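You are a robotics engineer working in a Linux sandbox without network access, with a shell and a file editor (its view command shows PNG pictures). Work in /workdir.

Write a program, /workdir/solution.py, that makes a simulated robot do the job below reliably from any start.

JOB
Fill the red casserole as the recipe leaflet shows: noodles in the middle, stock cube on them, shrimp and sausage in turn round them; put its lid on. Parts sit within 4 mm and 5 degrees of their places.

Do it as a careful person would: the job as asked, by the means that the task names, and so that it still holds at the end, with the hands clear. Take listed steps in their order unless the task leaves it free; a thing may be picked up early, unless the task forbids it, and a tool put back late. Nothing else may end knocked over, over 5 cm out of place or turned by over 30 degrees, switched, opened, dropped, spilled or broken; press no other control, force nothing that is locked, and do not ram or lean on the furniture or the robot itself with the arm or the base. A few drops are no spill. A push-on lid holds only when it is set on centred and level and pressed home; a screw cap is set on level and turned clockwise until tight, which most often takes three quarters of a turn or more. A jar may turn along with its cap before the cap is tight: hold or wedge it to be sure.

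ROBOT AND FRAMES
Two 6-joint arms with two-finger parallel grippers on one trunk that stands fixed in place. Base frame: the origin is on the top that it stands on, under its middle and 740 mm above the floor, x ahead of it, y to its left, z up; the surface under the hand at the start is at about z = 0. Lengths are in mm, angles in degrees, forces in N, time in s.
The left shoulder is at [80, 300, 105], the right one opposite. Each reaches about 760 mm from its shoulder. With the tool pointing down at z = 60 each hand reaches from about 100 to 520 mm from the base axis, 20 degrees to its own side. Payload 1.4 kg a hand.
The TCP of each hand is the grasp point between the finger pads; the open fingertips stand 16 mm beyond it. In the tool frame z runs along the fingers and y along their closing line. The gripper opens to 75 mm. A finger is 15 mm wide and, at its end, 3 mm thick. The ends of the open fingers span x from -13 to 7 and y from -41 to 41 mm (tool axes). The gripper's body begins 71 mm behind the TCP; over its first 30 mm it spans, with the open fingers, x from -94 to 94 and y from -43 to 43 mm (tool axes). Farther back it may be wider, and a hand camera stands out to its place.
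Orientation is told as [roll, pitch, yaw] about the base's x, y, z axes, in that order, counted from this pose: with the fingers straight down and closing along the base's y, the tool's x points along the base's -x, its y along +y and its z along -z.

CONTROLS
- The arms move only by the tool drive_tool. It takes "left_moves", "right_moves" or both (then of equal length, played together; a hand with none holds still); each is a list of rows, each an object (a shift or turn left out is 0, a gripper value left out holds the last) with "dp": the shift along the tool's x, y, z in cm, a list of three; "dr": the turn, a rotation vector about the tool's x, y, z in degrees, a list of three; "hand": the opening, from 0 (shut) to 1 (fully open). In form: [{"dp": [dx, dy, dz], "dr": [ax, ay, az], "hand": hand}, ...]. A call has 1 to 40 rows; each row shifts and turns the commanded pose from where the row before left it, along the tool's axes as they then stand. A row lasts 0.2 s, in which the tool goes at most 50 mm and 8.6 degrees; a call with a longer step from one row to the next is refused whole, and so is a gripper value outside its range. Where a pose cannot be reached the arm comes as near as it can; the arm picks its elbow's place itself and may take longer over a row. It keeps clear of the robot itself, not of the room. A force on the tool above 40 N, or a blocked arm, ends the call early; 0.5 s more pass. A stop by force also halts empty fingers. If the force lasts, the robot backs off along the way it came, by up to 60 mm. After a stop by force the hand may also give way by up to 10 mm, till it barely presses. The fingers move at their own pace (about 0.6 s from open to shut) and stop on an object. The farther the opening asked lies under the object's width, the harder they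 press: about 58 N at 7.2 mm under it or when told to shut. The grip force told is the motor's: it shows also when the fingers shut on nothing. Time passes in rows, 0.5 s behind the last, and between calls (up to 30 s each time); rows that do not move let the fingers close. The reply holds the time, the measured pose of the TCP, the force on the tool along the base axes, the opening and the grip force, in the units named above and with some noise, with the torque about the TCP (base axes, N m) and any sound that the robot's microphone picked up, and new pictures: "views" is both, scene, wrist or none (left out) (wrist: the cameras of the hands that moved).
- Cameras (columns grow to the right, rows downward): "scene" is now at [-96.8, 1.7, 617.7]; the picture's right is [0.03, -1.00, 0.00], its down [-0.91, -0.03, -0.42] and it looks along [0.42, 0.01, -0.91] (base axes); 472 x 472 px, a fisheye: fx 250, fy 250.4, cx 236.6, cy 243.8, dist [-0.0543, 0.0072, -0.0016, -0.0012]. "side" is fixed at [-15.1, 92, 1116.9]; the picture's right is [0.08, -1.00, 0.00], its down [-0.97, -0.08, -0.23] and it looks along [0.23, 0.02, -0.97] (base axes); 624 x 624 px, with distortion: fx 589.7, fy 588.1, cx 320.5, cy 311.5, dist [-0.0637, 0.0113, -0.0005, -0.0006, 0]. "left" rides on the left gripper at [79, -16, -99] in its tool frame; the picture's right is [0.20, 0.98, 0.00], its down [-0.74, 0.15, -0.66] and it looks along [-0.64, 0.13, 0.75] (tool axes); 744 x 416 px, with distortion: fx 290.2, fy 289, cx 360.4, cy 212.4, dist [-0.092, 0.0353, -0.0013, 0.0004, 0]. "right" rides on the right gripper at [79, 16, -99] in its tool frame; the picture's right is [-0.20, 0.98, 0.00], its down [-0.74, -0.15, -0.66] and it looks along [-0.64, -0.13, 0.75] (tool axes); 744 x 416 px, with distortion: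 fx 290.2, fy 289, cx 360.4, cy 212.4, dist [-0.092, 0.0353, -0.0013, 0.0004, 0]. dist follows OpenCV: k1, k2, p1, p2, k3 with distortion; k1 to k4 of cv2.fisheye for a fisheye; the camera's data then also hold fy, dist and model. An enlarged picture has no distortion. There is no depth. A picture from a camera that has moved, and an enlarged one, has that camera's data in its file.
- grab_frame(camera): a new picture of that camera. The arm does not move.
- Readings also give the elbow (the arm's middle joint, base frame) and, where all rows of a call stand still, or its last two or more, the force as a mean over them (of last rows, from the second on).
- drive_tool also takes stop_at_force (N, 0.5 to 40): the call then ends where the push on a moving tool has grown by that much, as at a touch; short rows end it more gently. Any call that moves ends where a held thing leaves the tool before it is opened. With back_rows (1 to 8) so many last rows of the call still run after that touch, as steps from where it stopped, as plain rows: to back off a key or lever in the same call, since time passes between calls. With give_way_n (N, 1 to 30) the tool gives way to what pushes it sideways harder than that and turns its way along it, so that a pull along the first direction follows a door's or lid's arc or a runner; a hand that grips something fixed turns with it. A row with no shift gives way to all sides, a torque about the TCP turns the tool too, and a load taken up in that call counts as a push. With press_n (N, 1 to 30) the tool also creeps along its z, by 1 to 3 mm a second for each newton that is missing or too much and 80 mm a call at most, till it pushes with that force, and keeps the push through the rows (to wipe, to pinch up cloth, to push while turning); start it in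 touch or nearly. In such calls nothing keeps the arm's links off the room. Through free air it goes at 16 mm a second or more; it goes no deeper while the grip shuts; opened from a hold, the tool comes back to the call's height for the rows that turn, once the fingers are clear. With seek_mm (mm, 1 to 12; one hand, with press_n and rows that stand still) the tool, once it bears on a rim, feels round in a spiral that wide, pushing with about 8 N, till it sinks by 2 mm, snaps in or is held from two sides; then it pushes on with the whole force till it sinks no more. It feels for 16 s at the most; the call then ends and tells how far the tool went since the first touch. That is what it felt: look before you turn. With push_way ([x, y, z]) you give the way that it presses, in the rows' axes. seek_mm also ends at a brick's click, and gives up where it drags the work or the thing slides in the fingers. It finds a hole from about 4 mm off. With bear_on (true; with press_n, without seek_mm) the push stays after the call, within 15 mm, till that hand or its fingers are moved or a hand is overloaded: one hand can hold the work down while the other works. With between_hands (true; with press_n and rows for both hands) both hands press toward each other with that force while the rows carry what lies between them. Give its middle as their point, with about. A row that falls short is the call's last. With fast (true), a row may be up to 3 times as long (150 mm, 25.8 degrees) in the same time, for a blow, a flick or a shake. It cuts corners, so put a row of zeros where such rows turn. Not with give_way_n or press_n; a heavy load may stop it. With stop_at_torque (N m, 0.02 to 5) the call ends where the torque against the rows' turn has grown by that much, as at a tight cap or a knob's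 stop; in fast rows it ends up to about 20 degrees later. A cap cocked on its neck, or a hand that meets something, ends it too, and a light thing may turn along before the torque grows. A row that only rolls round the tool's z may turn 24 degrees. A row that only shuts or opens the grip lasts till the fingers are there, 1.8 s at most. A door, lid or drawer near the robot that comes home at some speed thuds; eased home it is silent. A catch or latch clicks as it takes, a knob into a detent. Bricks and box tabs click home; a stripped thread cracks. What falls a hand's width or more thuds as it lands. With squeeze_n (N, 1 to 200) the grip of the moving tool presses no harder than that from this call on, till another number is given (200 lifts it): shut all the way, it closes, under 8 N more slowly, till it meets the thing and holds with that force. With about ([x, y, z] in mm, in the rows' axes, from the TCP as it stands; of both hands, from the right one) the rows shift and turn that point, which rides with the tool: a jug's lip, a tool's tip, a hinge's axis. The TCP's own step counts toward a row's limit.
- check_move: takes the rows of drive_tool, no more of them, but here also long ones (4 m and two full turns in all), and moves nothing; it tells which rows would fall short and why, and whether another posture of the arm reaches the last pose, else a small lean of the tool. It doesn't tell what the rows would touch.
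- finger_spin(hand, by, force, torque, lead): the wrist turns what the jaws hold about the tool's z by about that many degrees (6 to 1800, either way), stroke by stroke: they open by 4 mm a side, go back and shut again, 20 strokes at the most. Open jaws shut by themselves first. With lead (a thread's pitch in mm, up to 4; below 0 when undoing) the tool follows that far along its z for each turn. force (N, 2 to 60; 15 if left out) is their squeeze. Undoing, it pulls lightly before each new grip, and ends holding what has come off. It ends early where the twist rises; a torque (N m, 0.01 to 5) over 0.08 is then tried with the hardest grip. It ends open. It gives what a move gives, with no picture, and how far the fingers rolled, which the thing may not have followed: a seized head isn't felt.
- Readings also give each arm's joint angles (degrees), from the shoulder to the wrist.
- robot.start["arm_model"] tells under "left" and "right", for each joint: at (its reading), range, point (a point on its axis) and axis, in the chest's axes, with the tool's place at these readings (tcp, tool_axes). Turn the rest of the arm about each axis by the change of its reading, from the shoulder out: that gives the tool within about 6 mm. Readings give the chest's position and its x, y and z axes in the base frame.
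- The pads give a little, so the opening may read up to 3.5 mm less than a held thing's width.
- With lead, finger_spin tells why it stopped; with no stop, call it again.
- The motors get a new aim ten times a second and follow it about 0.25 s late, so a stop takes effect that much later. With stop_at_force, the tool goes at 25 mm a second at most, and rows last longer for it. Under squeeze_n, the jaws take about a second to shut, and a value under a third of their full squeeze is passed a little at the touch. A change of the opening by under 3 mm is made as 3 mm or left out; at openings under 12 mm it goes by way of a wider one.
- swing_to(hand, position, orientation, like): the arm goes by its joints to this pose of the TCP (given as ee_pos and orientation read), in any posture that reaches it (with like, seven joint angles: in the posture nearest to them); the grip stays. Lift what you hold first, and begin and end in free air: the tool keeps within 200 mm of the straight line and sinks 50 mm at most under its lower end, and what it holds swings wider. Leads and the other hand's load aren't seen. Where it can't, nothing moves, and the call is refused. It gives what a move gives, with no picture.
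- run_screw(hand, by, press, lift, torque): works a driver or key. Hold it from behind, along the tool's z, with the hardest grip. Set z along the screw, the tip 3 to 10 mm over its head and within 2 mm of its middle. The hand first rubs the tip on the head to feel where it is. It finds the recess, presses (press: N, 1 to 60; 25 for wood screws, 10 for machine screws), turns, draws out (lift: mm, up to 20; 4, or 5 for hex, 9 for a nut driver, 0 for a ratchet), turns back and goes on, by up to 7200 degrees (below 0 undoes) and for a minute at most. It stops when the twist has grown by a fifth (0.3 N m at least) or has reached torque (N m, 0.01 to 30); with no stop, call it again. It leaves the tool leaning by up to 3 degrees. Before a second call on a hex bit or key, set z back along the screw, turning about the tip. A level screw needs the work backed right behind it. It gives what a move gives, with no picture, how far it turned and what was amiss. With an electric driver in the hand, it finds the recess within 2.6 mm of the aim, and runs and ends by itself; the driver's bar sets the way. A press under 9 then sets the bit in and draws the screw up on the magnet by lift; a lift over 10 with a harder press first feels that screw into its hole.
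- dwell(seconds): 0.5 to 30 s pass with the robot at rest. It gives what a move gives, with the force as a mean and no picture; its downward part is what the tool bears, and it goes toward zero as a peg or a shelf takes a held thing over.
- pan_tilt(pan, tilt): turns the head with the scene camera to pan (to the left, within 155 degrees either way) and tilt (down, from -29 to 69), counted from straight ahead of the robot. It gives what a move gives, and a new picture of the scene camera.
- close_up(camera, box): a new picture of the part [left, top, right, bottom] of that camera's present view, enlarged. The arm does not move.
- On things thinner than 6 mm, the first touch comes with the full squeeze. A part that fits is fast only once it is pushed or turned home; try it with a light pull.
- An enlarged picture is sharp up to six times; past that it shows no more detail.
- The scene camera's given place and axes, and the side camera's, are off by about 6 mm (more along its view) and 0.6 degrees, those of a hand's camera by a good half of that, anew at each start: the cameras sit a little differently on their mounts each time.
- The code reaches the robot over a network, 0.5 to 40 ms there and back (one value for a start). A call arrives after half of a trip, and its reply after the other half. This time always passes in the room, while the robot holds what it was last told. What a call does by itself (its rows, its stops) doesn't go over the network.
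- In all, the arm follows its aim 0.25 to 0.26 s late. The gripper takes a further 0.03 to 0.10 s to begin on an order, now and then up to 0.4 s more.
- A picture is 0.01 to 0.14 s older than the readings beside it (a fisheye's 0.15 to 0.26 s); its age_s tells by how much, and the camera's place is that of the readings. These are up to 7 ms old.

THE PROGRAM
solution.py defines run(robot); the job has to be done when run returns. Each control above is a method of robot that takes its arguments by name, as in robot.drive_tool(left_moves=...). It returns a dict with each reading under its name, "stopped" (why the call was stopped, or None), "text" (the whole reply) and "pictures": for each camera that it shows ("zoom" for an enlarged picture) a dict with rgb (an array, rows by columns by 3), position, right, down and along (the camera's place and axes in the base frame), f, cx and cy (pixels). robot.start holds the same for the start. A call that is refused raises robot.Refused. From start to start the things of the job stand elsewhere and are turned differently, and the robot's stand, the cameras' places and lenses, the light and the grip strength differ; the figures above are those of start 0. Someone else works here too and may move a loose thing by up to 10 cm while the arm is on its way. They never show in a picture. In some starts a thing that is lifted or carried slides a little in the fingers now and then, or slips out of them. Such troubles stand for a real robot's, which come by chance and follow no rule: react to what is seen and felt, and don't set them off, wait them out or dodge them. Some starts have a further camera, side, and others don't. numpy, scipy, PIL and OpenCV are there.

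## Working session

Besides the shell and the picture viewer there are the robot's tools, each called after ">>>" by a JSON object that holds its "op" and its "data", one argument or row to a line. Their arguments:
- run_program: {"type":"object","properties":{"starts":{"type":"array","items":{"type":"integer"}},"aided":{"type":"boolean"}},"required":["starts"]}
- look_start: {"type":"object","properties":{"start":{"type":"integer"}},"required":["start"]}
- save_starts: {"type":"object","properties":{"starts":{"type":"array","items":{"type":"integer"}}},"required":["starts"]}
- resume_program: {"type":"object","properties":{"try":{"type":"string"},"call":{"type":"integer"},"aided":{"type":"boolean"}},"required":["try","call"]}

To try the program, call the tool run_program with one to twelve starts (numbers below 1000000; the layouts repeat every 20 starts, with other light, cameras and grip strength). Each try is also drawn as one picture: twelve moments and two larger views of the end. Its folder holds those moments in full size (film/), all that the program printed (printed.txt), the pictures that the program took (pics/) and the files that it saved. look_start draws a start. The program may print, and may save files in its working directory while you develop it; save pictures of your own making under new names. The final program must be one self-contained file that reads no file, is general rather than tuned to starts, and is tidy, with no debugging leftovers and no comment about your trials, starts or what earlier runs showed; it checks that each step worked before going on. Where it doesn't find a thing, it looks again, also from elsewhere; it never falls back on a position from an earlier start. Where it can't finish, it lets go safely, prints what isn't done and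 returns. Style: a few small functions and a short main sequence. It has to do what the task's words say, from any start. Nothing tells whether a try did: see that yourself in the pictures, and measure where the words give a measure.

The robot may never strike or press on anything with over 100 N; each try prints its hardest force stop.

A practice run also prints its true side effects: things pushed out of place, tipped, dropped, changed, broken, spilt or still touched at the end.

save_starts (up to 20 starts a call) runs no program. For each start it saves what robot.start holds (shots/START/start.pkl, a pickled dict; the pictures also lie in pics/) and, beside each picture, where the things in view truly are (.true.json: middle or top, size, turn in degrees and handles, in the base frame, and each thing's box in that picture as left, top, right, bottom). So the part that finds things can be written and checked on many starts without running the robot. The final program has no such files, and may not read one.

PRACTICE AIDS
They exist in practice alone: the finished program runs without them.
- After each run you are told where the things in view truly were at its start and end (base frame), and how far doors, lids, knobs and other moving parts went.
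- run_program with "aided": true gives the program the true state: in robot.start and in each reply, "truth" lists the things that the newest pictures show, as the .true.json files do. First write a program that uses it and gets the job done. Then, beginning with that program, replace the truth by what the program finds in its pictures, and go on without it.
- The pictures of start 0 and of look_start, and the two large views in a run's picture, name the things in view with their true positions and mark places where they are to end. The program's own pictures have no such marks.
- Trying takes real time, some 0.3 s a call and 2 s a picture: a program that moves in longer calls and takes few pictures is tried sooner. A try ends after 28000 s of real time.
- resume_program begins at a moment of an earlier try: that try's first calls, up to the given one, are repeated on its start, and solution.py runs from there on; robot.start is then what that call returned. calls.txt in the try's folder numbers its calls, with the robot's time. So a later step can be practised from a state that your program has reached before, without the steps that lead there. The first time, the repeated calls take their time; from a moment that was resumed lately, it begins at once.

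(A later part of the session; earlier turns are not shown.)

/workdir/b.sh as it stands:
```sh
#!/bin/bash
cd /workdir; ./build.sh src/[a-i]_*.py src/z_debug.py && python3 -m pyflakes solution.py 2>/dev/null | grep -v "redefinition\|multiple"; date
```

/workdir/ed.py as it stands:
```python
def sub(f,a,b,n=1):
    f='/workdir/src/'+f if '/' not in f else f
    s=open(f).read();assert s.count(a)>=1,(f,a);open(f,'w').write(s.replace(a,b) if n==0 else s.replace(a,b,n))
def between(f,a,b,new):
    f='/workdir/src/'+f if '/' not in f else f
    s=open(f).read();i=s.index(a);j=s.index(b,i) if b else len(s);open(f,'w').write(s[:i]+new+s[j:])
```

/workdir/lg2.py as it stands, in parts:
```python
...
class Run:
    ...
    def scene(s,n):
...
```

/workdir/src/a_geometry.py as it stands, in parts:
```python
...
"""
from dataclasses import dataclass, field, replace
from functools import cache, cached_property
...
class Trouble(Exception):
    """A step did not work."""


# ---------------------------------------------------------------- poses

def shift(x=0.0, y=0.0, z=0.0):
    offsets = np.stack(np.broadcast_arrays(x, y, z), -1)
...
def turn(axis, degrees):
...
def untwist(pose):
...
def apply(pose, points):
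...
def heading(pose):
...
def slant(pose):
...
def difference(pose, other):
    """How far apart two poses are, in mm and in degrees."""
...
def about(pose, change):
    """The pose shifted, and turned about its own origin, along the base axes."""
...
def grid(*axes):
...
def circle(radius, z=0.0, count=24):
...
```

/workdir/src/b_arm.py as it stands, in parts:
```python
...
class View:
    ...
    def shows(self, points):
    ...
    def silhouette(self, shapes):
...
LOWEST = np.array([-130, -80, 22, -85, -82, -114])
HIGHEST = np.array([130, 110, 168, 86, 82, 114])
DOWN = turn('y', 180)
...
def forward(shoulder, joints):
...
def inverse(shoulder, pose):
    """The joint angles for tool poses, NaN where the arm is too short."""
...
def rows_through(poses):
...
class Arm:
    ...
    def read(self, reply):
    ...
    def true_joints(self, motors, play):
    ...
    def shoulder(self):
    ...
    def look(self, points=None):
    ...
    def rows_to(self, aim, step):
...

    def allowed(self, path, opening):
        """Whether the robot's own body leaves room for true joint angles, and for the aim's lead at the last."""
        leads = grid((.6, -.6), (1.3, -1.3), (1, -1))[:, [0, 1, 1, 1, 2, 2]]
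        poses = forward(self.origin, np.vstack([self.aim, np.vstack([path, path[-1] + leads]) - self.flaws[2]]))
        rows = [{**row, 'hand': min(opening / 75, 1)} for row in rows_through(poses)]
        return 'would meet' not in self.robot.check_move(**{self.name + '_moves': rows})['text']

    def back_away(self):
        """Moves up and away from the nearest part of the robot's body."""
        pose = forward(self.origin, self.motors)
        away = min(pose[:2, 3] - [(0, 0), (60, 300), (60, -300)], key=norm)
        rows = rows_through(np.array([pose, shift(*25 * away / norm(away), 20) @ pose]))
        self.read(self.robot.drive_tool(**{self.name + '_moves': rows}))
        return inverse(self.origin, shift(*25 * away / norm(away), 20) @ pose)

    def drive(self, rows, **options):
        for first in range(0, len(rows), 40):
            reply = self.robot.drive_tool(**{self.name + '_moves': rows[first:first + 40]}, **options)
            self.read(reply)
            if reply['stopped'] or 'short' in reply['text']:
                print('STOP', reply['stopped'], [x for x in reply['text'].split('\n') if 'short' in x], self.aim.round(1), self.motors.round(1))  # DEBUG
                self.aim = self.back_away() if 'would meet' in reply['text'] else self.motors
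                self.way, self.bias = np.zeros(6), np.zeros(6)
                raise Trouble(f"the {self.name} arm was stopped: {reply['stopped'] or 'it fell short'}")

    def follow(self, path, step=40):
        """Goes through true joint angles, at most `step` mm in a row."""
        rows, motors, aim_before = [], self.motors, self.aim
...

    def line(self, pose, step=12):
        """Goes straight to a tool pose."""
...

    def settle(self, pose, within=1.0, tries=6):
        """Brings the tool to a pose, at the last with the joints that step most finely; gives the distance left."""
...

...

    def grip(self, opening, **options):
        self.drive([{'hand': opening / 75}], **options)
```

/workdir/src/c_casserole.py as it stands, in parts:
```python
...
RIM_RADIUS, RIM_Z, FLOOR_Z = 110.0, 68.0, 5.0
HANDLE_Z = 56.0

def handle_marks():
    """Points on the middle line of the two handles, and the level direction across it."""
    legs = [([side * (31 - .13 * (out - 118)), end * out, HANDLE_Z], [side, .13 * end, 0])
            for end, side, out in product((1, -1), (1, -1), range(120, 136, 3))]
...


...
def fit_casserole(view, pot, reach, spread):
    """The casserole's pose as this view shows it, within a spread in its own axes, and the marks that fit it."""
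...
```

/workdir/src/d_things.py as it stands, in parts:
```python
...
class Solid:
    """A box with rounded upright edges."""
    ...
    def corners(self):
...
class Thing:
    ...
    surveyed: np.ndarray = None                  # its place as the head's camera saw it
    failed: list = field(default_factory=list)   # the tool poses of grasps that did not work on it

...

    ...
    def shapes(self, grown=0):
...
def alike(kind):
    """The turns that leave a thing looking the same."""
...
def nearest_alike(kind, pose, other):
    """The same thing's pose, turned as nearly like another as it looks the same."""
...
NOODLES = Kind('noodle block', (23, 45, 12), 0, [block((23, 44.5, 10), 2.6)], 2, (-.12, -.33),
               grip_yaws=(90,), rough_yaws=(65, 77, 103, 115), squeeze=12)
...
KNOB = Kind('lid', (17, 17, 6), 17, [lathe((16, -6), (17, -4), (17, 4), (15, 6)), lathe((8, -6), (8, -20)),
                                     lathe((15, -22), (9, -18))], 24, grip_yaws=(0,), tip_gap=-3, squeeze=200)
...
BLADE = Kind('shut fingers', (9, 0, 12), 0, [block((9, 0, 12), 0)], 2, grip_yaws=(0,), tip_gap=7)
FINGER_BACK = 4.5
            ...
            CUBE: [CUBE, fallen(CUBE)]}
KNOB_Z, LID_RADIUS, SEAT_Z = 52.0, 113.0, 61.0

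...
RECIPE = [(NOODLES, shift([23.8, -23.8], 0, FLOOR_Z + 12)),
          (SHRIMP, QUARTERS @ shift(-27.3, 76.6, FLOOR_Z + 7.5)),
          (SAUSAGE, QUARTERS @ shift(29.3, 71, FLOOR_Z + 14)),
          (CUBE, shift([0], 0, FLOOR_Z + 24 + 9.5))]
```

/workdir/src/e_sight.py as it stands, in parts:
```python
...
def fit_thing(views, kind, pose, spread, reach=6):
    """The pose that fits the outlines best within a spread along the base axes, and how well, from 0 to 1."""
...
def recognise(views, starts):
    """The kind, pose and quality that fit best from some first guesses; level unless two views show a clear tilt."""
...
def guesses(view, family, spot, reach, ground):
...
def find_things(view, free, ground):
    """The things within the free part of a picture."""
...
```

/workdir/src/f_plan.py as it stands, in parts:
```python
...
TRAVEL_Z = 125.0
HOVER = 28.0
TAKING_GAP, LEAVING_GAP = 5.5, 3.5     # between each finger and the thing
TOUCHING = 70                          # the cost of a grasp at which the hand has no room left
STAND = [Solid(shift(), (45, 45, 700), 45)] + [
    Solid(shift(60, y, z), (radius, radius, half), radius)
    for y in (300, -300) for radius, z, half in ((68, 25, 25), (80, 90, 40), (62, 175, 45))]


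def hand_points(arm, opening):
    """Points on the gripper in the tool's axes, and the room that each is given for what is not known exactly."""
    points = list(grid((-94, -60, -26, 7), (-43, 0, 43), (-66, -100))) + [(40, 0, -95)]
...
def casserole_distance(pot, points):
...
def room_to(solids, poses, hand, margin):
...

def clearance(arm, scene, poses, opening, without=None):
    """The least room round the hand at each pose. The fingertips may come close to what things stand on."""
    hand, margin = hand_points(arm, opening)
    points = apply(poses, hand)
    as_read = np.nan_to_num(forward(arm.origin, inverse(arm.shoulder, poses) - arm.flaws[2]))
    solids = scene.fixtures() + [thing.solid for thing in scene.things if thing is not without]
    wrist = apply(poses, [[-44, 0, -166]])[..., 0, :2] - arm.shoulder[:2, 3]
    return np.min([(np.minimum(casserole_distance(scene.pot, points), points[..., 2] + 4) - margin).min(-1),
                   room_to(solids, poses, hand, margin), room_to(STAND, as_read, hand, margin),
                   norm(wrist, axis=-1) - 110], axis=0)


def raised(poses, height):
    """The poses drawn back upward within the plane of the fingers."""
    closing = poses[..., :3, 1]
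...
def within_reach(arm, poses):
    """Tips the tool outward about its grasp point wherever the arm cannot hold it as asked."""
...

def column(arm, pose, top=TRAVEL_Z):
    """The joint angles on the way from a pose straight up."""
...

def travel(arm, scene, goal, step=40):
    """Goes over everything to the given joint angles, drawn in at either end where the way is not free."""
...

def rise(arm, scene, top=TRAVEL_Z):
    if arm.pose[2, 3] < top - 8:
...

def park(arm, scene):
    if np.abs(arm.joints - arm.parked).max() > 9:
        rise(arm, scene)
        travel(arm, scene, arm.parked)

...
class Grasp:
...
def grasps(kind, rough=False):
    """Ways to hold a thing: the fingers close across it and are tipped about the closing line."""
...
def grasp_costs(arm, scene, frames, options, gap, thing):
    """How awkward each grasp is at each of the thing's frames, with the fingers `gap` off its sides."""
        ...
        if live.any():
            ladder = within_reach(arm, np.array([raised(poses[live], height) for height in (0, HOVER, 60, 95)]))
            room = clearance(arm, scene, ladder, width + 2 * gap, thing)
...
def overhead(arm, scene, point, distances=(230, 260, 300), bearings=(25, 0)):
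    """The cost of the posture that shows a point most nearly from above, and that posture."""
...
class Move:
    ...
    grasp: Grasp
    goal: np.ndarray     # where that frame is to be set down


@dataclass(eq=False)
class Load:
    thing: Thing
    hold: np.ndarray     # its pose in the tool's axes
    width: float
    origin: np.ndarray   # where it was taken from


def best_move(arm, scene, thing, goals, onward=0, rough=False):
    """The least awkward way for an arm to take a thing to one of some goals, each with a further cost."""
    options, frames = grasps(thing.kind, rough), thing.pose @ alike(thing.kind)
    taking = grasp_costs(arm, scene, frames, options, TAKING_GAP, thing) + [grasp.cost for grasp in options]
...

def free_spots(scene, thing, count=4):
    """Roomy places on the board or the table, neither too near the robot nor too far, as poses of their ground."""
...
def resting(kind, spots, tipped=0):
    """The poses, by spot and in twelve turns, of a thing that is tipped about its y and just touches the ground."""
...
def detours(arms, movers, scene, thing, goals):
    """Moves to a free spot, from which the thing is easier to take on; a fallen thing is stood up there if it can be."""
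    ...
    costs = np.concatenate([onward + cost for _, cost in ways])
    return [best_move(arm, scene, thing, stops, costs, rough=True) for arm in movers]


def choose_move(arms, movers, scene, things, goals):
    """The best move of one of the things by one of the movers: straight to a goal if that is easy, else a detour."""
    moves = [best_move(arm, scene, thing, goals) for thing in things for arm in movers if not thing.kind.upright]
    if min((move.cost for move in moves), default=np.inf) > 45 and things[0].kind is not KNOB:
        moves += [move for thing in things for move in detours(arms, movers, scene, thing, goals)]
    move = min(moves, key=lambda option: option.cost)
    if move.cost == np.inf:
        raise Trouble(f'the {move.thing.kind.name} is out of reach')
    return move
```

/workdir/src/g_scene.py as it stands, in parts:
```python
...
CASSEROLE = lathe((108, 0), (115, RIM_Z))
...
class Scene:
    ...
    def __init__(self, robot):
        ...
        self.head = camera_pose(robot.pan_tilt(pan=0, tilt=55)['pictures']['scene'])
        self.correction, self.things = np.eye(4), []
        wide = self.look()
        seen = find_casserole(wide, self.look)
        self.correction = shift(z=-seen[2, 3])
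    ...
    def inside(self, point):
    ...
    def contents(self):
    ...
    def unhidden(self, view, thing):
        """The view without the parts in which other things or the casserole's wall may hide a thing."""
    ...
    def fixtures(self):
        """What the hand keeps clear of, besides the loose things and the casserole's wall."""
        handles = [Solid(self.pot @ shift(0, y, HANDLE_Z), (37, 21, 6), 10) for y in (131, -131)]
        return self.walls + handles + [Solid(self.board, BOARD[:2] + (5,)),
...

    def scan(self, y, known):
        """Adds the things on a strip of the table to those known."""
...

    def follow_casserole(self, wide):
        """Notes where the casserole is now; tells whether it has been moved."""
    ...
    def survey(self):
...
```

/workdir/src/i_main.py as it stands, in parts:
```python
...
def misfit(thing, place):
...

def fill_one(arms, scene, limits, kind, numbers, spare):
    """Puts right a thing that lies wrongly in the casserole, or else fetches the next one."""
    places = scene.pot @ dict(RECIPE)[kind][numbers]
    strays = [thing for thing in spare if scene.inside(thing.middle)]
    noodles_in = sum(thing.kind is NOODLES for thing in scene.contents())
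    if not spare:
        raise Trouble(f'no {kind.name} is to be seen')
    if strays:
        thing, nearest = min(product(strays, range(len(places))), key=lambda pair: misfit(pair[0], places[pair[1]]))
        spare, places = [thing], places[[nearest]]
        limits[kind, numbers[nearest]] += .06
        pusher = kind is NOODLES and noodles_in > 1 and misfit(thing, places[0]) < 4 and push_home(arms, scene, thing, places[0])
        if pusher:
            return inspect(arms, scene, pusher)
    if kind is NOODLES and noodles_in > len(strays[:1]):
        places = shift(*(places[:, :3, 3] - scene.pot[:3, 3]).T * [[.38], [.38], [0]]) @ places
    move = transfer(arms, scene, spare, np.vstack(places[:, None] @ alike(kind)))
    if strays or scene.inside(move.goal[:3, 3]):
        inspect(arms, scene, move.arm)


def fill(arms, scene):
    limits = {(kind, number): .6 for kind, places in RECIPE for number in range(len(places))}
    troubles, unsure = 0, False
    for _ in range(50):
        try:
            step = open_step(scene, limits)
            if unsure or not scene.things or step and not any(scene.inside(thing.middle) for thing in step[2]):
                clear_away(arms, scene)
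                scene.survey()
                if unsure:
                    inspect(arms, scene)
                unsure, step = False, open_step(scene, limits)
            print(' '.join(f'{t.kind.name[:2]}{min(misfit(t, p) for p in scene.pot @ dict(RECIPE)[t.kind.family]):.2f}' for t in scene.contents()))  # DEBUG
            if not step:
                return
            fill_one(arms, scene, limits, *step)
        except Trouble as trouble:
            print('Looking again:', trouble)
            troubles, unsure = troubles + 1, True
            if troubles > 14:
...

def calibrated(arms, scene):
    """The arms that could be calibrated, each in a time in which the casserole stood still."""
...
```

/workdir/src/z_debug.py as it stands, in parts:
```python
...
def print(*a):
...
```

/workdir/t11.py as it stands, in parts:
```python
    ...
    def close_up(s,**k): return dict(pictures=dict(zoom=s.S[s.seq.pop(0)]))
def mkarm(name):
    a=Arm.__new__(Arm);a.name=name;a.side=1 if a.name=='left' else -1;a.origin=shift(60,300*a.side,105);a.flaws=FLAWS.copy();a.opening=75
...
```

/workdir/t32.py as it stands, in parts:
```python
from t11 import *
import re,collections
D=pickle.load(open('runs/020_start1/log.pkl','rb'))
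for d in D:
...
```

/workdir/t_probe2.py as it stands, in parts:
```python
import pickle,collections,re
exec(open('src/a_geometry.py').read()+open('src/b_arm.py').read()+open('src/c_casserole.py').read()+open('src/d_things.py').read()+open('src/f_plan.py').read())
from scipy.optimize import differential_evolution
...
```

```bash
cd /workdir && cp -r src src_019 && cat > /tmp/e1.py <<'E'
import sys;sys.path.insert(0,'/workdir')
from ed import *
sub('a_geometry.py','from dataclasses import','import re\nfrom dataclasses import')
sub('a_geometry.py','''    """A step did not work."""
''','''    """A step did not work."""


class Hindered(Trouble):
    """The robot's own body is in the way of a move."""
''')
between('b_arm.py','    def allowed(','    def follow(','''    def allowed(self, path, opening):
        """Whether the robot's own body leaves room to go through true joint angles, once at the first of them."""
        way = np.vstack([np.linspace(self.joints, path[0], 4)[:-1], path])
        aims = [2 * joints - self.true_joints(joints, 0) for joints in way[1:]]
        aims = np.clip(aims + np.sign(np.diff(way, axis=0)) * self.friction, LOWEST - 1.5, HIGHEST + 1.5)
        rows = rows_through(forward(self.origin, np.vstack([self.aim, aims])))
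        text = self.robot.check_move(**{self.name + '_moves': [{**row, 'hand': opening / 75} for row in rows]})['text']
        return all(int(last_short) < 3 for last_short in re.findall(r'(\\d+) \\(row', text))

    def back_away(self):
        """Moves up and away from the nearest part of the robot's body."""
        pose = forward(self.origin, self.aim)
        away = min(pose[:2, 3] - [(0, 0), (60, 300), (60, -300)], key=norm)
        self.drive(self.rows_to(inverse(self.origin, shift(*22 * away / norm(away), 20) @ pose), 20))

    def drive(self, rows, **options):
        for first in range(0, len(rows), 40):
            reply = self.robot.drive_tool(**{self.name + '_moves': rows[first:first + 40]}, **options)
            self.read(reply)
            if reply['stopped'] or 'short' in reply['text']:
                print('STOP', reply['stopped'], [x[:150] for x in reply['text'].split('\\n') if 'short' in x], self.aim.round(1), self.motors.round(1))  # DEBUG
                self.aim, self.way, self.bias = self.motors, np.zeros(6), np.zeros(6)
                trouble = Hindered if 'would meet' in reply['text'] else Trouble
                raise trouble(f"the {self.name} arm was stopped: {reply['stopped'] or 'it fell short'}")

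''')
sub('c_casserole.py','HANDLE_Z = 56.0','HANDLE_Z = 54.0')
sub('c_casserole.py','[side * (31 - .13 * (out - 118)), end * out, HANDLE_Z], [side, .13 * end, 0]','[side * (30.2 - .15 * (out - 118)), end * out, HANDLE_Z], [side, .15 * end, 0]')
sub('g_scene.py','(37, 21, 6), 10)','(37, 21, 8), 10)')
sub('d_things.py','52.0, 113.0, 61.0','52.0, 113.0, 60.0')
sub('d_things.py',"QUARTERS @ shift(-27.3, 76.6, FLOOR_Z + 7.5))","QUARTERS @ shift(-27.1, 76.3, FLOOR_Z + 7.5) @ turn('z', -6))")
sub('d_things.py',"# the tool poses of grasps that did not work on it","# the moves that did not work on it")
between('f_plan.py','STAND = [','def hand_points','''STAND = [Solid(shift(), (45, 45, 700), 45)] + [
    Solid(shift(60, y, z), half, rounding) for y in (300, -300)
    for z, half, rounding in ((0, (42, 112, 52), 12), (25, (55, 55, 25), 55), (95, (74, 74, 42), 74),
                              (175, (60, 60, 45), 60))]


''')
between('f_plan.py','def clearance','def raised','''def clearance(arm, scene, poses, opening, without=None):
    """The least room round the hand at each pose. The robot's body is known roughly, so lack of room counts less."""
    hand, margin = hand_points(arm, opening)
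    points = apply(poses, hand)
    as_read = np.nan_to_num(forward(arm.origin, inverse(arm.shoulder, poses) - arm.flaws[2]))
    to_body = room_to(STAND, as_read, hand, 0)
    solids = scene.fixtures() + [thing.solid for thing in scene.things if thing is not without]
    wrist = apply(poses, [[-44, 0, -166]])[..., 0, :2] - arm.shoulder[:2, 3]
    return np.min([(np.minimum(casserole_distance(scene.pot, points), points[..., 2] + 4) - margin).min(-1),
                   room_to(solids, poses, hand, margin), np.maximum(to_body, (to_body + 16) / 3),
                   norm(wrist, axis=-1) - 105], axis=0)


''')
between('f_plan.py','def column','def travel','''def way_up(arm, poses, heights):
    """The poses at some heights above the given ones, giving the shoulders more room the higher they are."""
    poses = np.array([raised(poses, height) for height in heights])
    x, y, z = np.moveaxis(poses[..., :3, 3], -1, 0)
    x, y = x - 60, y - np.copysign(300, y)
    stretch = np.maximum(np.interp(z, (52, 105), (80, 175)) / np.hypot(x, y) - 1, 0)
    return within_reach(arm, shift(x * stretch, y * stretch) @ poses)


def column(arm, pose, top=TRAVEL_Z):
    """The joint angles on the way up from a pose."""
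    return inverse(arm.shoulder, way_up(arm, pose, np.linspace(0, max(top - pose[2, 3], 0), 9)))


''')
between('f_plan.py','def rise','def park','''def rise(arm, top=TRAVEL_Z):
    for _ in range(3):
        try:
            if arm.pose[2, 3] < top - 8:
                arm.follow(column(arm, arm.pose, top)[1:], 14)
            return
        except Hindered:
            arm.back_away()


''')
sub('f_plan.py','        rise(arm, scene)\n','        rise(arm)\n')
sub('f_plan.py',"ladder = within_reach(arm, np.array([raised(poses[live], height) for height in (0, HOVER, 60, 95)]))","ladder = way_up(arm, poses[live], (0, HOVER, 60, 95))")
sub('f_plan.py','''    goal: np.ndarray     # where that frame is to be set down
''','''    goal: np.ndarray     # where that frame is to be set down

    @property
    def tool(self):
        return self.frame @ self.grasp.pose

    @property
    def opening(self):
        return self.grasp.width + 2 * TAKING_GAP

    @cached_property
    def allowed(self):
        return self.arm.allowed(column(self.arm, self.tool)[::-1], self.opening)
''')
between('f_plan.py','def best_move','def free_spots','''def possible_moves(arm, scene, thing, goals, onward=0, rough=False):
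    """The least awkward ways for an arm to take a thing to one of some goals, each of which has a further cost."""
    options, frames = grasps(thing.kind, rough), thing.pose @ alike(thing.kind)
    taking = grasp_costs(arm, scene, frames, options, TAKING_GAP, thing) + [grasp.cost for grasp in options]
    tools = frames[:, None] @ np.array([grasp.pose for grasp in options])
    for move in thing.failed:
        taking += 3 + (move.arm is arm) * (8 + 25 * ((tools[..., :3, :3] * move.tool[:3, :3]).sum((2, 3)) > 2.85))
    order = taking.min(0).argsort()[:np.clip(np.isfinite(taking.min(0)).sum(), 1, 60)]
    options, taking = [options[number] for number in order], taking[:, order]
    leaving = grasp_costs(arm, scene, goals, options, LEAVING_GAP, thing) + np.reshape(onward, (-1, 1))
    costs = taking + leaving.min(0) + overhead(arm, scene, thing.middle)[0] / 8 + 10 * (1 - thing.quality)
    return [Move(costs[way, number], thing, arm, frames[way], options[number], goals[leaving[:, number].argmin()])
            for way, number in zip(*np.unravel_index(costs.argsort(None)[:90], costs.shape))
            if costs[way, number] < np.inf]


''')
sub('f_plan.py',"    return [best_move(arm, scene, thing, stops, costs, rough=True) for arm in movers]","    return [move for arm in movers for move in possible_moves(arm, scene, thing, stops, costs, rough=True)]")
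between('f_plan.py','def choose_move',None,'''def choose_move(arms, movers, scene, things, goals):
    """The best move of one of the things by one of the movers: straight to a goal if that is easy, else a detour."""
    def best(limit):
        return next((move for move in sorted(moves, key=lambda move: move.cost)
                     if move.cost < limit and move.allowed), None)

    moves = [move for thing, arm in product(things, movers) if not thing.kind.upright
             for move in possible_moves(arm, scene, thing, goals)]
    if not best(45) and things[0].kind is not KNOB:
        moves += [move for thing in things for move in detours(arms, movers, scene, thing, goals)]
    if not best(np.inf):
        raise Trouble(f'the {things[0].kind.name} is out of reach')
    return best(np.inf)
''')
E
python3 /tmp/e1.py && cat > src/h_moves.py <<'E'


# ---------------------------------------------------------------- looking with the hands

def around(point, radius):
    return point + grid((-radius, radius), (-radius, radius), (-radius / 3, radius / 3))


def look_down(arm, scene, point, radius, distances=(230, 260, 300)):
    cost, joints = overhead(arm, scene, point, distances)
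    if cost == np.inf:
        raise Trouble(f'the {arm.name} hand has no view from above')
    rise(arm)
    if arm.opening < 70:
        arm.grip(75)
    travel(arm, scene, joints)
    return arm.look(around(point, radius))


def best_placed(arms, scene, point, at_hand=None):
    """The arm with the best view of a point from high above; the other one is parked."""
    chosen = min(arms, key=lambda arm: overhead(arm, scene, point, (330,))[0] + 8 * (arm is not at_hand))
    for arm in arms:
        if arm is not chosen:
            park(arm, scene)
    return chosen


def casserole_in(view, scene):
    """The casserole's pose in a hand's view, which has to be about where it is believed to be."""
    pot, marks = fit_casserole(view, scene.pot, 12, [5, 5, 2, .3, .3, 1.5])
    print('  ring', untwist(inv(scene.pot) @ pot).round(1), marks.shape[1])  # DEBUG
    if marks.shape[1] < 20 or np.greater(difference(pot, scene.pot), (6, 3)).any():
        raise Trouble('the casserole is not where it was')
    return pot


def refit(view, thing, reach):
    """Corrects the pose of a thing that lies level; tells whether it is there."""
    pose, quality = fit_thing([view], thing.kind, thing.pose, [4, 4, .4, .3, .3, 8], reach)
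    if quality > .5:
        thing.pose, thing.quality = pose, quality
    return quality > .5


def inspect(arms, scene, at_hand=None):
    """Looks into the casserole, from a second height if need be, and measures each thing in it."""
    middle, expected = scene.pot[:3, 3], scene.contents()
    arm = best_placed(arms, scene, middle, at_hand)
    for distance in (330, 290):
        view = look_down(arm, scene, middle, 125, (distance,))
        correction = scene.pot @ inv(casserole_in(view, scene))
        view.pose = correction @ view.pose
        found = [thing for thing in expected if refit(view, thing, 7)]
        if len(found) < len(expected) or not at_hand:
            free = view.silhouette([apply(scene.pot, circle(RIM_RADIUS - 6, RIM_Z))]) & view.clear
            free &= ~view.silhouette([shape for thing in found for shape in thing.shapes(2)])
            found += find_things(view, free, scene.ground)
        if len(found) >= len(expected):
            break
    scene.things = [thing for thing in scene.things if thing not in expected] + found
    scene.vantage = arm, distance, correction
    for thing in found:
        view = arm.look(around(thing.middle, max(thing.kind.half) + 8))
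        view.pose = correction @ view.pose
        refit(scene.unhidden(view, thing), thing, 4)


def search(arms, scene, kind):
    """Looks with the hands for things that the head does not see: all round the casserole and over the board."""
    spots = [*apply(scene.pot, circle(165, 15, 6)), *apply(scene.board, grid((0, -120, 150, 280), (0, -120), (15,)))]
    for spot in spots:
        arm = best_placed(arms, scene, spot)
        if overhead(arm, scene, spot, (330,))[0] < np.inf:
            view = look_down(arm, scene, spot, 130, (330,))
            scene.things += scene.new_things(view, scene.things)
        found = [thing for thing in scene.things if thing.kind.family is kind and not scene.inside(thing.middle)]
        if found:
            park(arm, scene)
            return found
    raise Trouble(f'no {kind.name} is to be seen')


def size_up(arm, scene, thing):
    """Looks down on a thing, and corrects its pose and those of its neighbours."""
    view = look_down(arm, scene, thing.middle, max(thing.kind.half) + 40)
    before = thing.middle
    starts = guesses(view, thing.kind.family, before, 16, scene.ground)
    kind, pose, quality = recognise([view], [(thing.kind, thing.pose)] + starts)
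    print('  size', kind.name, (pose[:3, 3] - before).round(1), round(quality, 2))  # DEBUG
    if quality < .4:
        raise Trouble(f'the {kind.name} is not where it was')
    thing.kind, thing.pose, thing.quality = kind, pose, quality
    for other in scene.things:
        if other is not thing and norm(other.middle - before) < 100 and not scene.inside(other.middle):
            guess = shift(*(thing.middle - before)[:2]) @ other.pose
            pose, quality = fit_thing([view], other.kind, guess, [6, 6, .5, .2, .2, 10], 9)
            if quality > .5:
                other.pose = pose
    return view


# ---------------------------------------------------------------- handling

def hover(arm, scene, tool, opening):
    """Brings the hand, opened as far as given, to just above a tool pose."""
    path = column(arm, raised(tool, HOVER))
    rise(arm)
    travel(arm, scene, path[-1])
    arm.grip(opening)
    arm.follow(path[-2::-1], 14)
    with suppress(Hindered):
        arm.settle(raised(tool, HOVER), 2)


def descend(arm, tool, pause=3):
    """Goes down to a tool pose, taking aim once more at a height above it."""
    try:
        arm.line(raised(tool, pause + 2))
        arm.settle(raised(tool, pause), 2 if pause < 5 else 1)
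        arm.settle(tool)
    except Hindered:
        if norm((arm.pose - tool)[:3, 3] * [1, 1, .6]) > 4.5:
            raise


def reach_for(arms, scene, move, goals):
    """Brings the hand over a thing, measures it from two sides and plans anew until the plan holds."""
    arm, thing = move.arm, move.thing
    top = size_up(arm, scene, thing)
    for _ in range(4):
        move = choose_move(arms, [arm], scene, [thing], goals)
        hover(arm, scene, move.tool, move.opening)
        near = arm.look(around(thing.middle, max(thing.kind.half) + 16))
        views, planned = [scene.unhidden(view, thing) for view in (top, near)], thing.kind
        others = [guess for guess in guesses(top, planned.family, thing.middle, 5, scene.ground)
                  if guess[0] is not planned]
        kind, pose, quality = recognise(views, [(planned, thing.pose)] + others)
        frame = nearest_alike(kind, pose, move.frame)
        print('  hover', kind.name, bool(kind.upright), untwist(inv(move.frame) @ frame).round(1), 'tilt', slant(pose).round(), 'q', round(quality, 2), 'cost', round(move.cost), 'tool', slant(move.tool @ DOWN).round())  # DEBUG
        if quality < .4:
            raise Trouble(f'the {kind.name} is not where it was')
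        if kind.turns > 4 and slant(pose) < 5:
            frame = shift(*(frame - move.frame)[:3, 3]) @ move.frame
        thing.kind, thing.pose = kind, pose
        if kind is planned and np.less(difference(frame, move.frame), (6, 8)).all():
            if grasp_costs(arm, scene, frame[None], [move.grasp], TAKING_GAP, thing).min() < TOUCHING:
                return replace(move, frame=frame)
    raise Trouble(f'the fingers have no room beside the {thing.kind.name}')


def take(scene, move):
    """Grips the thing below the hand and checks the grip."""
    arm, thing, grasp = move.arm, move.thing, move.grasp
    descend(arm, move.tool)
    arm.grip(0, squeeze_n=thing.kind.squeeze)
    print('  grip', round(arm.opening, 1), 'of', round(grasp.width, 1), 'left', untwist(inv(move.tool) @ arm.pose).round(1))  # DEBUG
    if not 2 * min(thing.kind.half[:2]) - 7 < arm.opening < grasp.width + 3:
        arm.grip(move.opening)
        raise Trouble(f'the fingers missed the {thing.kind.name}')
    hold = inv(arm.pose) @ move.frame
    hold[1, 3] = inv(grasp.pose)[1, 3]
    arm.load = Load(thing, hold, arm.opening, move.frame)
    scene.things = [other for other in scene.things if other is not thing]


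def check_load(arm, view):
    """Notes whether the load has slid in the fingers; a small change is put down to the picture."""
    load = arm.load
    if arm.opening < load.width - 9:
        raise Trouble(f'the {load.thing.kind.name} has slipped out')
    pose, quality = fit_thing([view], load.thing.kind, arm.pose @ load.hold, [4, 4, 3, 5, 5, 5], 9)
    print('  held', untwist(inv(load.hold) @ inv(arm.pose) @ pose).round(1), round(quality, 2), round(arm.opening, 1))  # DEBUG
    if quality > .6 and np.greater(difference(pose, arm.pose @ load.hold), (6, 10)).any():
        print('  SLID')  # DEBUG
        load.hold = inv(arm.pose) @ pose


def set_down(arm, scene, goal, error):
    """Carries the load to a pose, allowing for the error with which the arm meets it, and lets go of it there."""
    load, kind = arm.load, arm.load.thing.kind
    top, aim = TRAVEL_Z + 40 * (kind is KNOB), about(goal, error)
    rise(arm, top)
    travel(arm, scene, column(arm, aim @ inv(load.hold), top)[-1], 25)
    view = arm.look()
    check_load(arm, view)
    if scene.inside(goal[:3, 3]):
        casserole_in(view, scene)
    if grasp_costs(arm, scene, goal[None], [Grasp(inv(load.hold), load.width)], 0, None).min() > TOUCHING:
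        raise Trouble(f'the {kind.name} sits too badly in the fingers')
    tool = aim @ inv(load.hold)
    arm.follow(column(arm, raised(tool, HOVER * .6), top)[-2::-1], 12)
    descend(arm, tool, 11 if kind is KNOB else 3)
    print('  down', untwist(inv(aim) @ arm.pose @ load.hold).round(1), 'error', untwist(error)[[0, 1, 5]].round(1))  # DEBUG
    NOTE('down', arm, goal, aim @ inv(goal), load)  # DEBUG
    let_go(arm)
    scene.things.append(Thing(kind, goal))


def let_go(arm):
    arm.load = None
    arm.grip(min(arm.opening + 2 * LEAVING_GAP + 1, 75))
    arm.line(raised(arm.pose, HOVER / 2), 8)
    rise(arm)


def put_aside(arm, scene):
    """Sets the load down on a free spot, or else where it was taken from."""
    load = arm.load
    goals = np.array([load.origin])
    if load.thing.kind is not KNOB:
        goals = np.vstack([resting(load.thing.kind, free_spots(scene, load.thing)).reshape(-1, 4, 4), goals])
    costs = grasp_costs(arm, scene, goals, [Grasp(inv(load.hold), load.width)], LEAVING_GAP, None)
    tool = shift(z=1) @ (goals[costs.argmin()] if costs.min() < TOUCHING else load.origin) @ inv(load.hold)
    top = TRAVEL_Z + 40 * (load.thing.kind is KNOB)
    path = column(arm, tool, top)
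    rise(arm, top)
    travel(arm, scene, path[-1], 25)
    arm.follow(path[-2::-1], 10)
    let_go(arm)


def clear_away(arms, scene):
    """Frees the hands, whatever they were doing, and parks them."""
    for arm, _ in product(arms, range(3)):
        try:
            if arm.load and arm.opening > 8:
                put_aside(arm, scene)
            arm.load = None
            park(arm, scene)
        except Trouble as trouble:
            print('While clearing away:', trouble)
            with suppress(Trouble):
                arm.back_away()


def transfer(arms, scene, things, goals):
    """Takes one of the things to one of the goals, or nearer to that. The arms are parked at first.

    A thing in the casserole is known better than the arm meets it, so it is moved by just what it lacks.
    """
    move = choose_move(arms, arms, scene, things, goals)
    print(' move', move.thing.kind.name, move.thing.middle.round(), move.arm.name, round(move.cost), '->', move.goal[:3, 3].round(), slant(move.goal).round())  # DEBUG
    known, error = move.thing.pose, np.eye(4)
    try:
        move = reach_for(arms, scene, move, goals)
        take(scene, move)
    except Trouble:
        move.thing.failed.append(move)
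        raise
    known = nearest_alike(move.thing.kind, known, move.frame)
    if scene.inside(known[:3, 3]) and np.less(difference(known, move.frame), (8, 9)).all():
        error = shift(*(move.frame - known)[:2, 3]) @ turn('z', heading(move.frame @ inv(known)))
    set_down(move.arm, scene, move.goal, error)
    return move


def push_home(arms, scene, thing, place):
    """Pushes a noodle block toward its place with the shut fingers, where it sticks out most; gives the arm, if any."""
    now = inv(place) @ nearest_alike(NOODLES, thing.pose, place)
    faces = [turn('z', yaw) @ shift(along, depth) for yaw, depth, alongs in
             ((90, 23, (-30, 0, 30)), (-90, 23, (-30, 0, 30)), (0, 45, (0,)), (180, 45, (0,))) for along in alongs]
    proud = np.array([(inv(face) @ now @ face)[1, 3] for face in faces])
    worth = proud * [1.3 if min(np.abs(face[:2, 3])) < 1 else 1 for face in faces]
    for number in np.argsort(-worth)[:3]:
        end = place @ faces[number] @ shift(y=FINGER_BACK)
        frames = end @ shift(y=proud[number] + 4) @ alike(BLADE)
        costs = np.array([grasp_costs(arm, scene, frames, grasps(BLADE), 0, None) for arm in arms])
        if proud[number] > 1 and costs.min() < TOUCHING:
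            which, way, tilt = np.unravel_index(costs.argmin(), costs.shape)
            arm, blade = arms[which], alike(BLADE)[way] @ grasps(BLADE)[tilt].pose
            print(' push', arm.name, faces[number][:2, 3].round(), proud[number].round(1), costs.min().round())  # DEBUG
            start = frames[way] @ grasps(BLADE)[tilt].pose
            hover(arm, scene, start, 0)
            descend(arm, start)
            arm.line(end @ shift(y=1.2) @ blade, 3)
            arm.settle(end @ blade)
            arm.line(start, 6)
            rise(arm)
            thing.pose = place @ faces[number] @ shift(y=-proud[number]) @ inv(faces[number]) @ now
            return arm
    return None
E
cat > /tmp/e2.py <<'E'
import sys;sys.path.insert(0,'/workdir')
from ed import *
sub('a_geometry.py','from dataclasses import','from contextlib import suppress\nfrom dataclasses import')
between('b_arm.py','    def settle(','    def grip(','''    def settle(self, pose, within=1.0):
        """Brings the tool to a pose, at the last with the joints that step most finely."""
        def miss(actual):
            return np.r_[(pose - actual)[:3, 3], heading(pose @ inv(actual))]

        for _ in range(6):
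            now, joints = miss(self.pose), self.joints
            if norm(now * [1, 1, .7, .7]) < within:
                break
            fine = np.eye(6)[[1, 3, 4, 5]]
            effects = np.array([now - miss(nudged) for nudged in forward(self.shoulder, joints + fine)])
            change = np.linalg.solve(effects.T, now) @ fine
            if np.abs(change[:5]).max() < 1.2 and self.spare(joints + change) > 0:
                self.follow([joints + change], 12)
            else:
                self.line(pose)

''')
between('g_scene.py','    def scan(','    def follow_casserole','''    def new_things(self, view, known):
        """The things on the table that a view shows whole, besides those known."""
        hidden = [wall.corners() for wall in self.walls] + [apply(self.pot, CASSEROLE)]
        hidden += [shape for thing in known for shape in thing.shapes(2)]
        found = find_things(view, view.clear & ~view.silhouette(hidden), self.ground)
        return [thing for thing in found if view.shows(np.vstack(thing.shapes(8))).all()]

    def scan(self, y, known):
        """Adds the things on a strip of the table to those known."""
        for near in (60, (self.depth - 20) / 2):
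            view = self.look(grid((near, near + (self.depth + 20) / 2), (y - 190, y + 190), (15,)))
            known = known + self.new_things(view, known)
        return known

''')
sub('g_scene.py',"        self.correction, self.things = np.eye(4), []\n","        self.correction, self.things = np.eye(4), []\n        self.vantage = None      # the arm that last looked into the casserole, from how far, and its correction\n")
between('i_main.py','def fill_one','def calibrated','''def fill_one(arms, scene, limits, kind, numbers, spare):
    """Puts right a thing that lies wrongly in the casserole, or else fetches the next one."""
    places = scene.pot @ dict(RECIPE)[kind][numbers]
    strays = [thing for thing in spare if scene.inside(thing.middle)]
    paired = kind is NOODLES and sum(thing.kind is NOODLES for thing in scene.contents()) > len(strays[:1])
    if strays:
        thing, nearest = min(product(strays, range(len(places))), key=lambda pair: misfit(pair[0], places[pair[1]]))
        spare, places = [thing], places[[nearest]]
        limits[kind, numbers[nearest]] += .04
        pusher = paired and misfit(thing, places[0]) < 4 and push_home(arms, scene, thing, places[0])
        if pusher:
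            return inspect(arms, scene, pusher)
    if paired:     # a finger needs room between the two blocks
        places = shift(*(places[:, :3, 3] - scene.pot[:3, 3]).T * [[.38], [.38], [0]]) @ places
    move = transfer(arms, scene, spare or search(arms, scene, kind), np.vstack(places[:, None] @ alike(kind)))
    if strays or scene.inside(move.goal[:3, 3]):
        inspect(arms, scene, move.arm)


def fill(arms, scene):
    limits = {(kind, number): .6 for kind, places in RECIPE for number in range(len(places))}
    troubles, unsure = 0, False
    for _ in range(60):
        try:
            clear_away(arms, scene)
            scene.survey()
            if unsure:
                inspect(arms, scene)
                clear_away(arms, scene)
            unsure, step = False, open_step(scene, limits)
            print(' '.join(f'{t.kind.name[:2]}{min(misfit(t, p) for p in scene.pot @ dict(RECIPE)[t.kind.family]):.2f}' for t in scene.contents() if t.kind.family in dict(RECIPE)))  # DEBUG
            if not step:
                return
            fill_one(arms, scene, limits, *step)
        except Trouble as trouble:
            print('Looking again:', trouble)
            troubles, unsure = troubles + 1, True
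            if troubles > 14:
                raise
    raise Trouble('the parts did not all come to their places')


def knob_on_casserole(scene, seat):
    """The lid's knob as it is seen from where the filling was measured, or None if it is not over the casserole."""
    arm, distance, correction = scene.vantage
    view = look_down(arm, scene, scene.pot[:3, 3], 125, (distance,))
    view.pose = correction @ view.pose
    knob = Thing(*recognise([view], guesses(view, KNOB, seat[:3, 3], 60, scene.ground)))
    view = arm.look(around(knob.middle, 28))
    view.pose = correction @ view.pose
    return knob if refit(view, knob, 4) else None


def put_lid_on(arms, scene):
    for attempt in range(8):
        try:
            clear_away(arms, scene)
            seat = scene.pot @ shift(z=SEAT_Z + KNOB_Z)
            knob = knob_on_casserole(scene, seat) if attempt else None
            print(' lid', knob and ((knob.pose - seat)[:3, 3], knob.quality))  # DEBUG
            if knob and norm((knob.pose - seat)[:2, 3]) < 2 + .15 * attempt:
                return
            clear_away(arms, scene)
            if not knob:
                scene.survey()
                knob, seat = Thing(KNOB, scene.lid @ shift(z=KNOB_Z)), scene.pot @ shift(z=SEAT_Z + KNOB_Z)
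            scene.things = [thing for thing in scene.things if thing.kind is not KNOB]
            transfer(arms, scene, [knob], seat @ shift(z=-1.5) @ alike(KNOB))
        except Trouble as trouble:
            print('Looking again:', trouble)
    raise Trouble('the lid is not seated')


''')
E
python3 /tmp/e2.py; sed -i "s/^def mkarm(name):/Arm.allowed=lambda *a:True\ndef mkarm(name):/" t11.py; ./b.sh; (python3 t11.py 20 21 23 34 & python3 t11.py 39 22 28 38; wait)
```

```text
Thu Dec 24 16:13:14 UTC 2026
20 noR7 noR55>0 noL18 shR25 shL26 shL26 shL36 saR11 saL11 saR12 saR27>64 saL14 stR34>64 stL13 lidl4 t20
39 noL5 noR25 shL26 shR26 shL36 shR44>0 shL26 saR11 saR14 saR53>64 saL12 saR70>64 saR15 stR13 lidl4 t25
21 noR5 noR19 shR26 shR31 shR36 shR41 saR11 saR11 saR12 saR18 stR15 lidl4 t26
22 noL6 noR24 shL26 shL36 shR44>0 shL26 shR58>0 shL37 saL11 saL13 saR20 saR25 stR15 lidl4 t25
28 noL5 noR20 shR26 shR26 shL31 shL36 saR11 saR12 saL17 saR17 stR17 lidl4 t21
38 noR6 noR22 shR26 shR36 shR37 shR52>0 shL27 saR12 saR13 saR27 saR26>64 saL12 stR13 lidl4 t15
23 noR6 noR19 shR36 shR45>0 shR26 shR46 shR57>0 shL27 saR11 saR11 saR12 saR19 stR14 lidl4 t42
34 noR6 noR20 shR26 shR36 shR45 shR48>0 shL28 saR11 saR11 saR14 saR19 stR20 lidl4 t29
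```

```bash
cd /workdir && ls && wc -l src/*.py
```

```text
b.sh
bound.pkl
build.sh
cam.py
col.py
ed.py
exrings.py
fitm.py
kin.py
lag.py
leaf.py
lg.py
lg2.py
lib0.py
lib1.py
lib2.py
mont.py
o1.txt
o2.txt
pics
ring.py
rings10.pkl
rings_006_start10.pkl
runs
shots
solution.py
src
src_019
stair.py
start0
surv.py
t1.py
t10.py
t11.py
t12.py
t13.py
t14.py
t15.py
t16.py
t17.py
t18.py
t19.py
t2.py
t20.py
t21.py
t22.py
t23.py
t24.py
t25.py
t26.py
t27.py
t28.py
t29.py
t3.py
t30.py
t31.py
t32.py
t33.py
t34.py
t4.py
t5.py
t6.py
t7.py
t8.py
t9.py
t_cal.py
t_cal2.py
t_cal3.py
t_fine.py
t_k.py
t_plan.py
t_probe.py
t_probe2.py
t_probe3.py
tr.py
v
x_aided.py
x_cal.py
x_fine.py
x_self.py
x_self2.py
   93 src/a_geometry.py
  306 src/b_arm.py
  117 src/c_casserole.py
  123 src/d_things.py
  155 src/e_sight.py
  281 src/f_plan.py
  191 src/g_scene.py
  282 src/h_moves.py
  134 src/i_main.py
   44 src/z_debug.py
 1726 total
```

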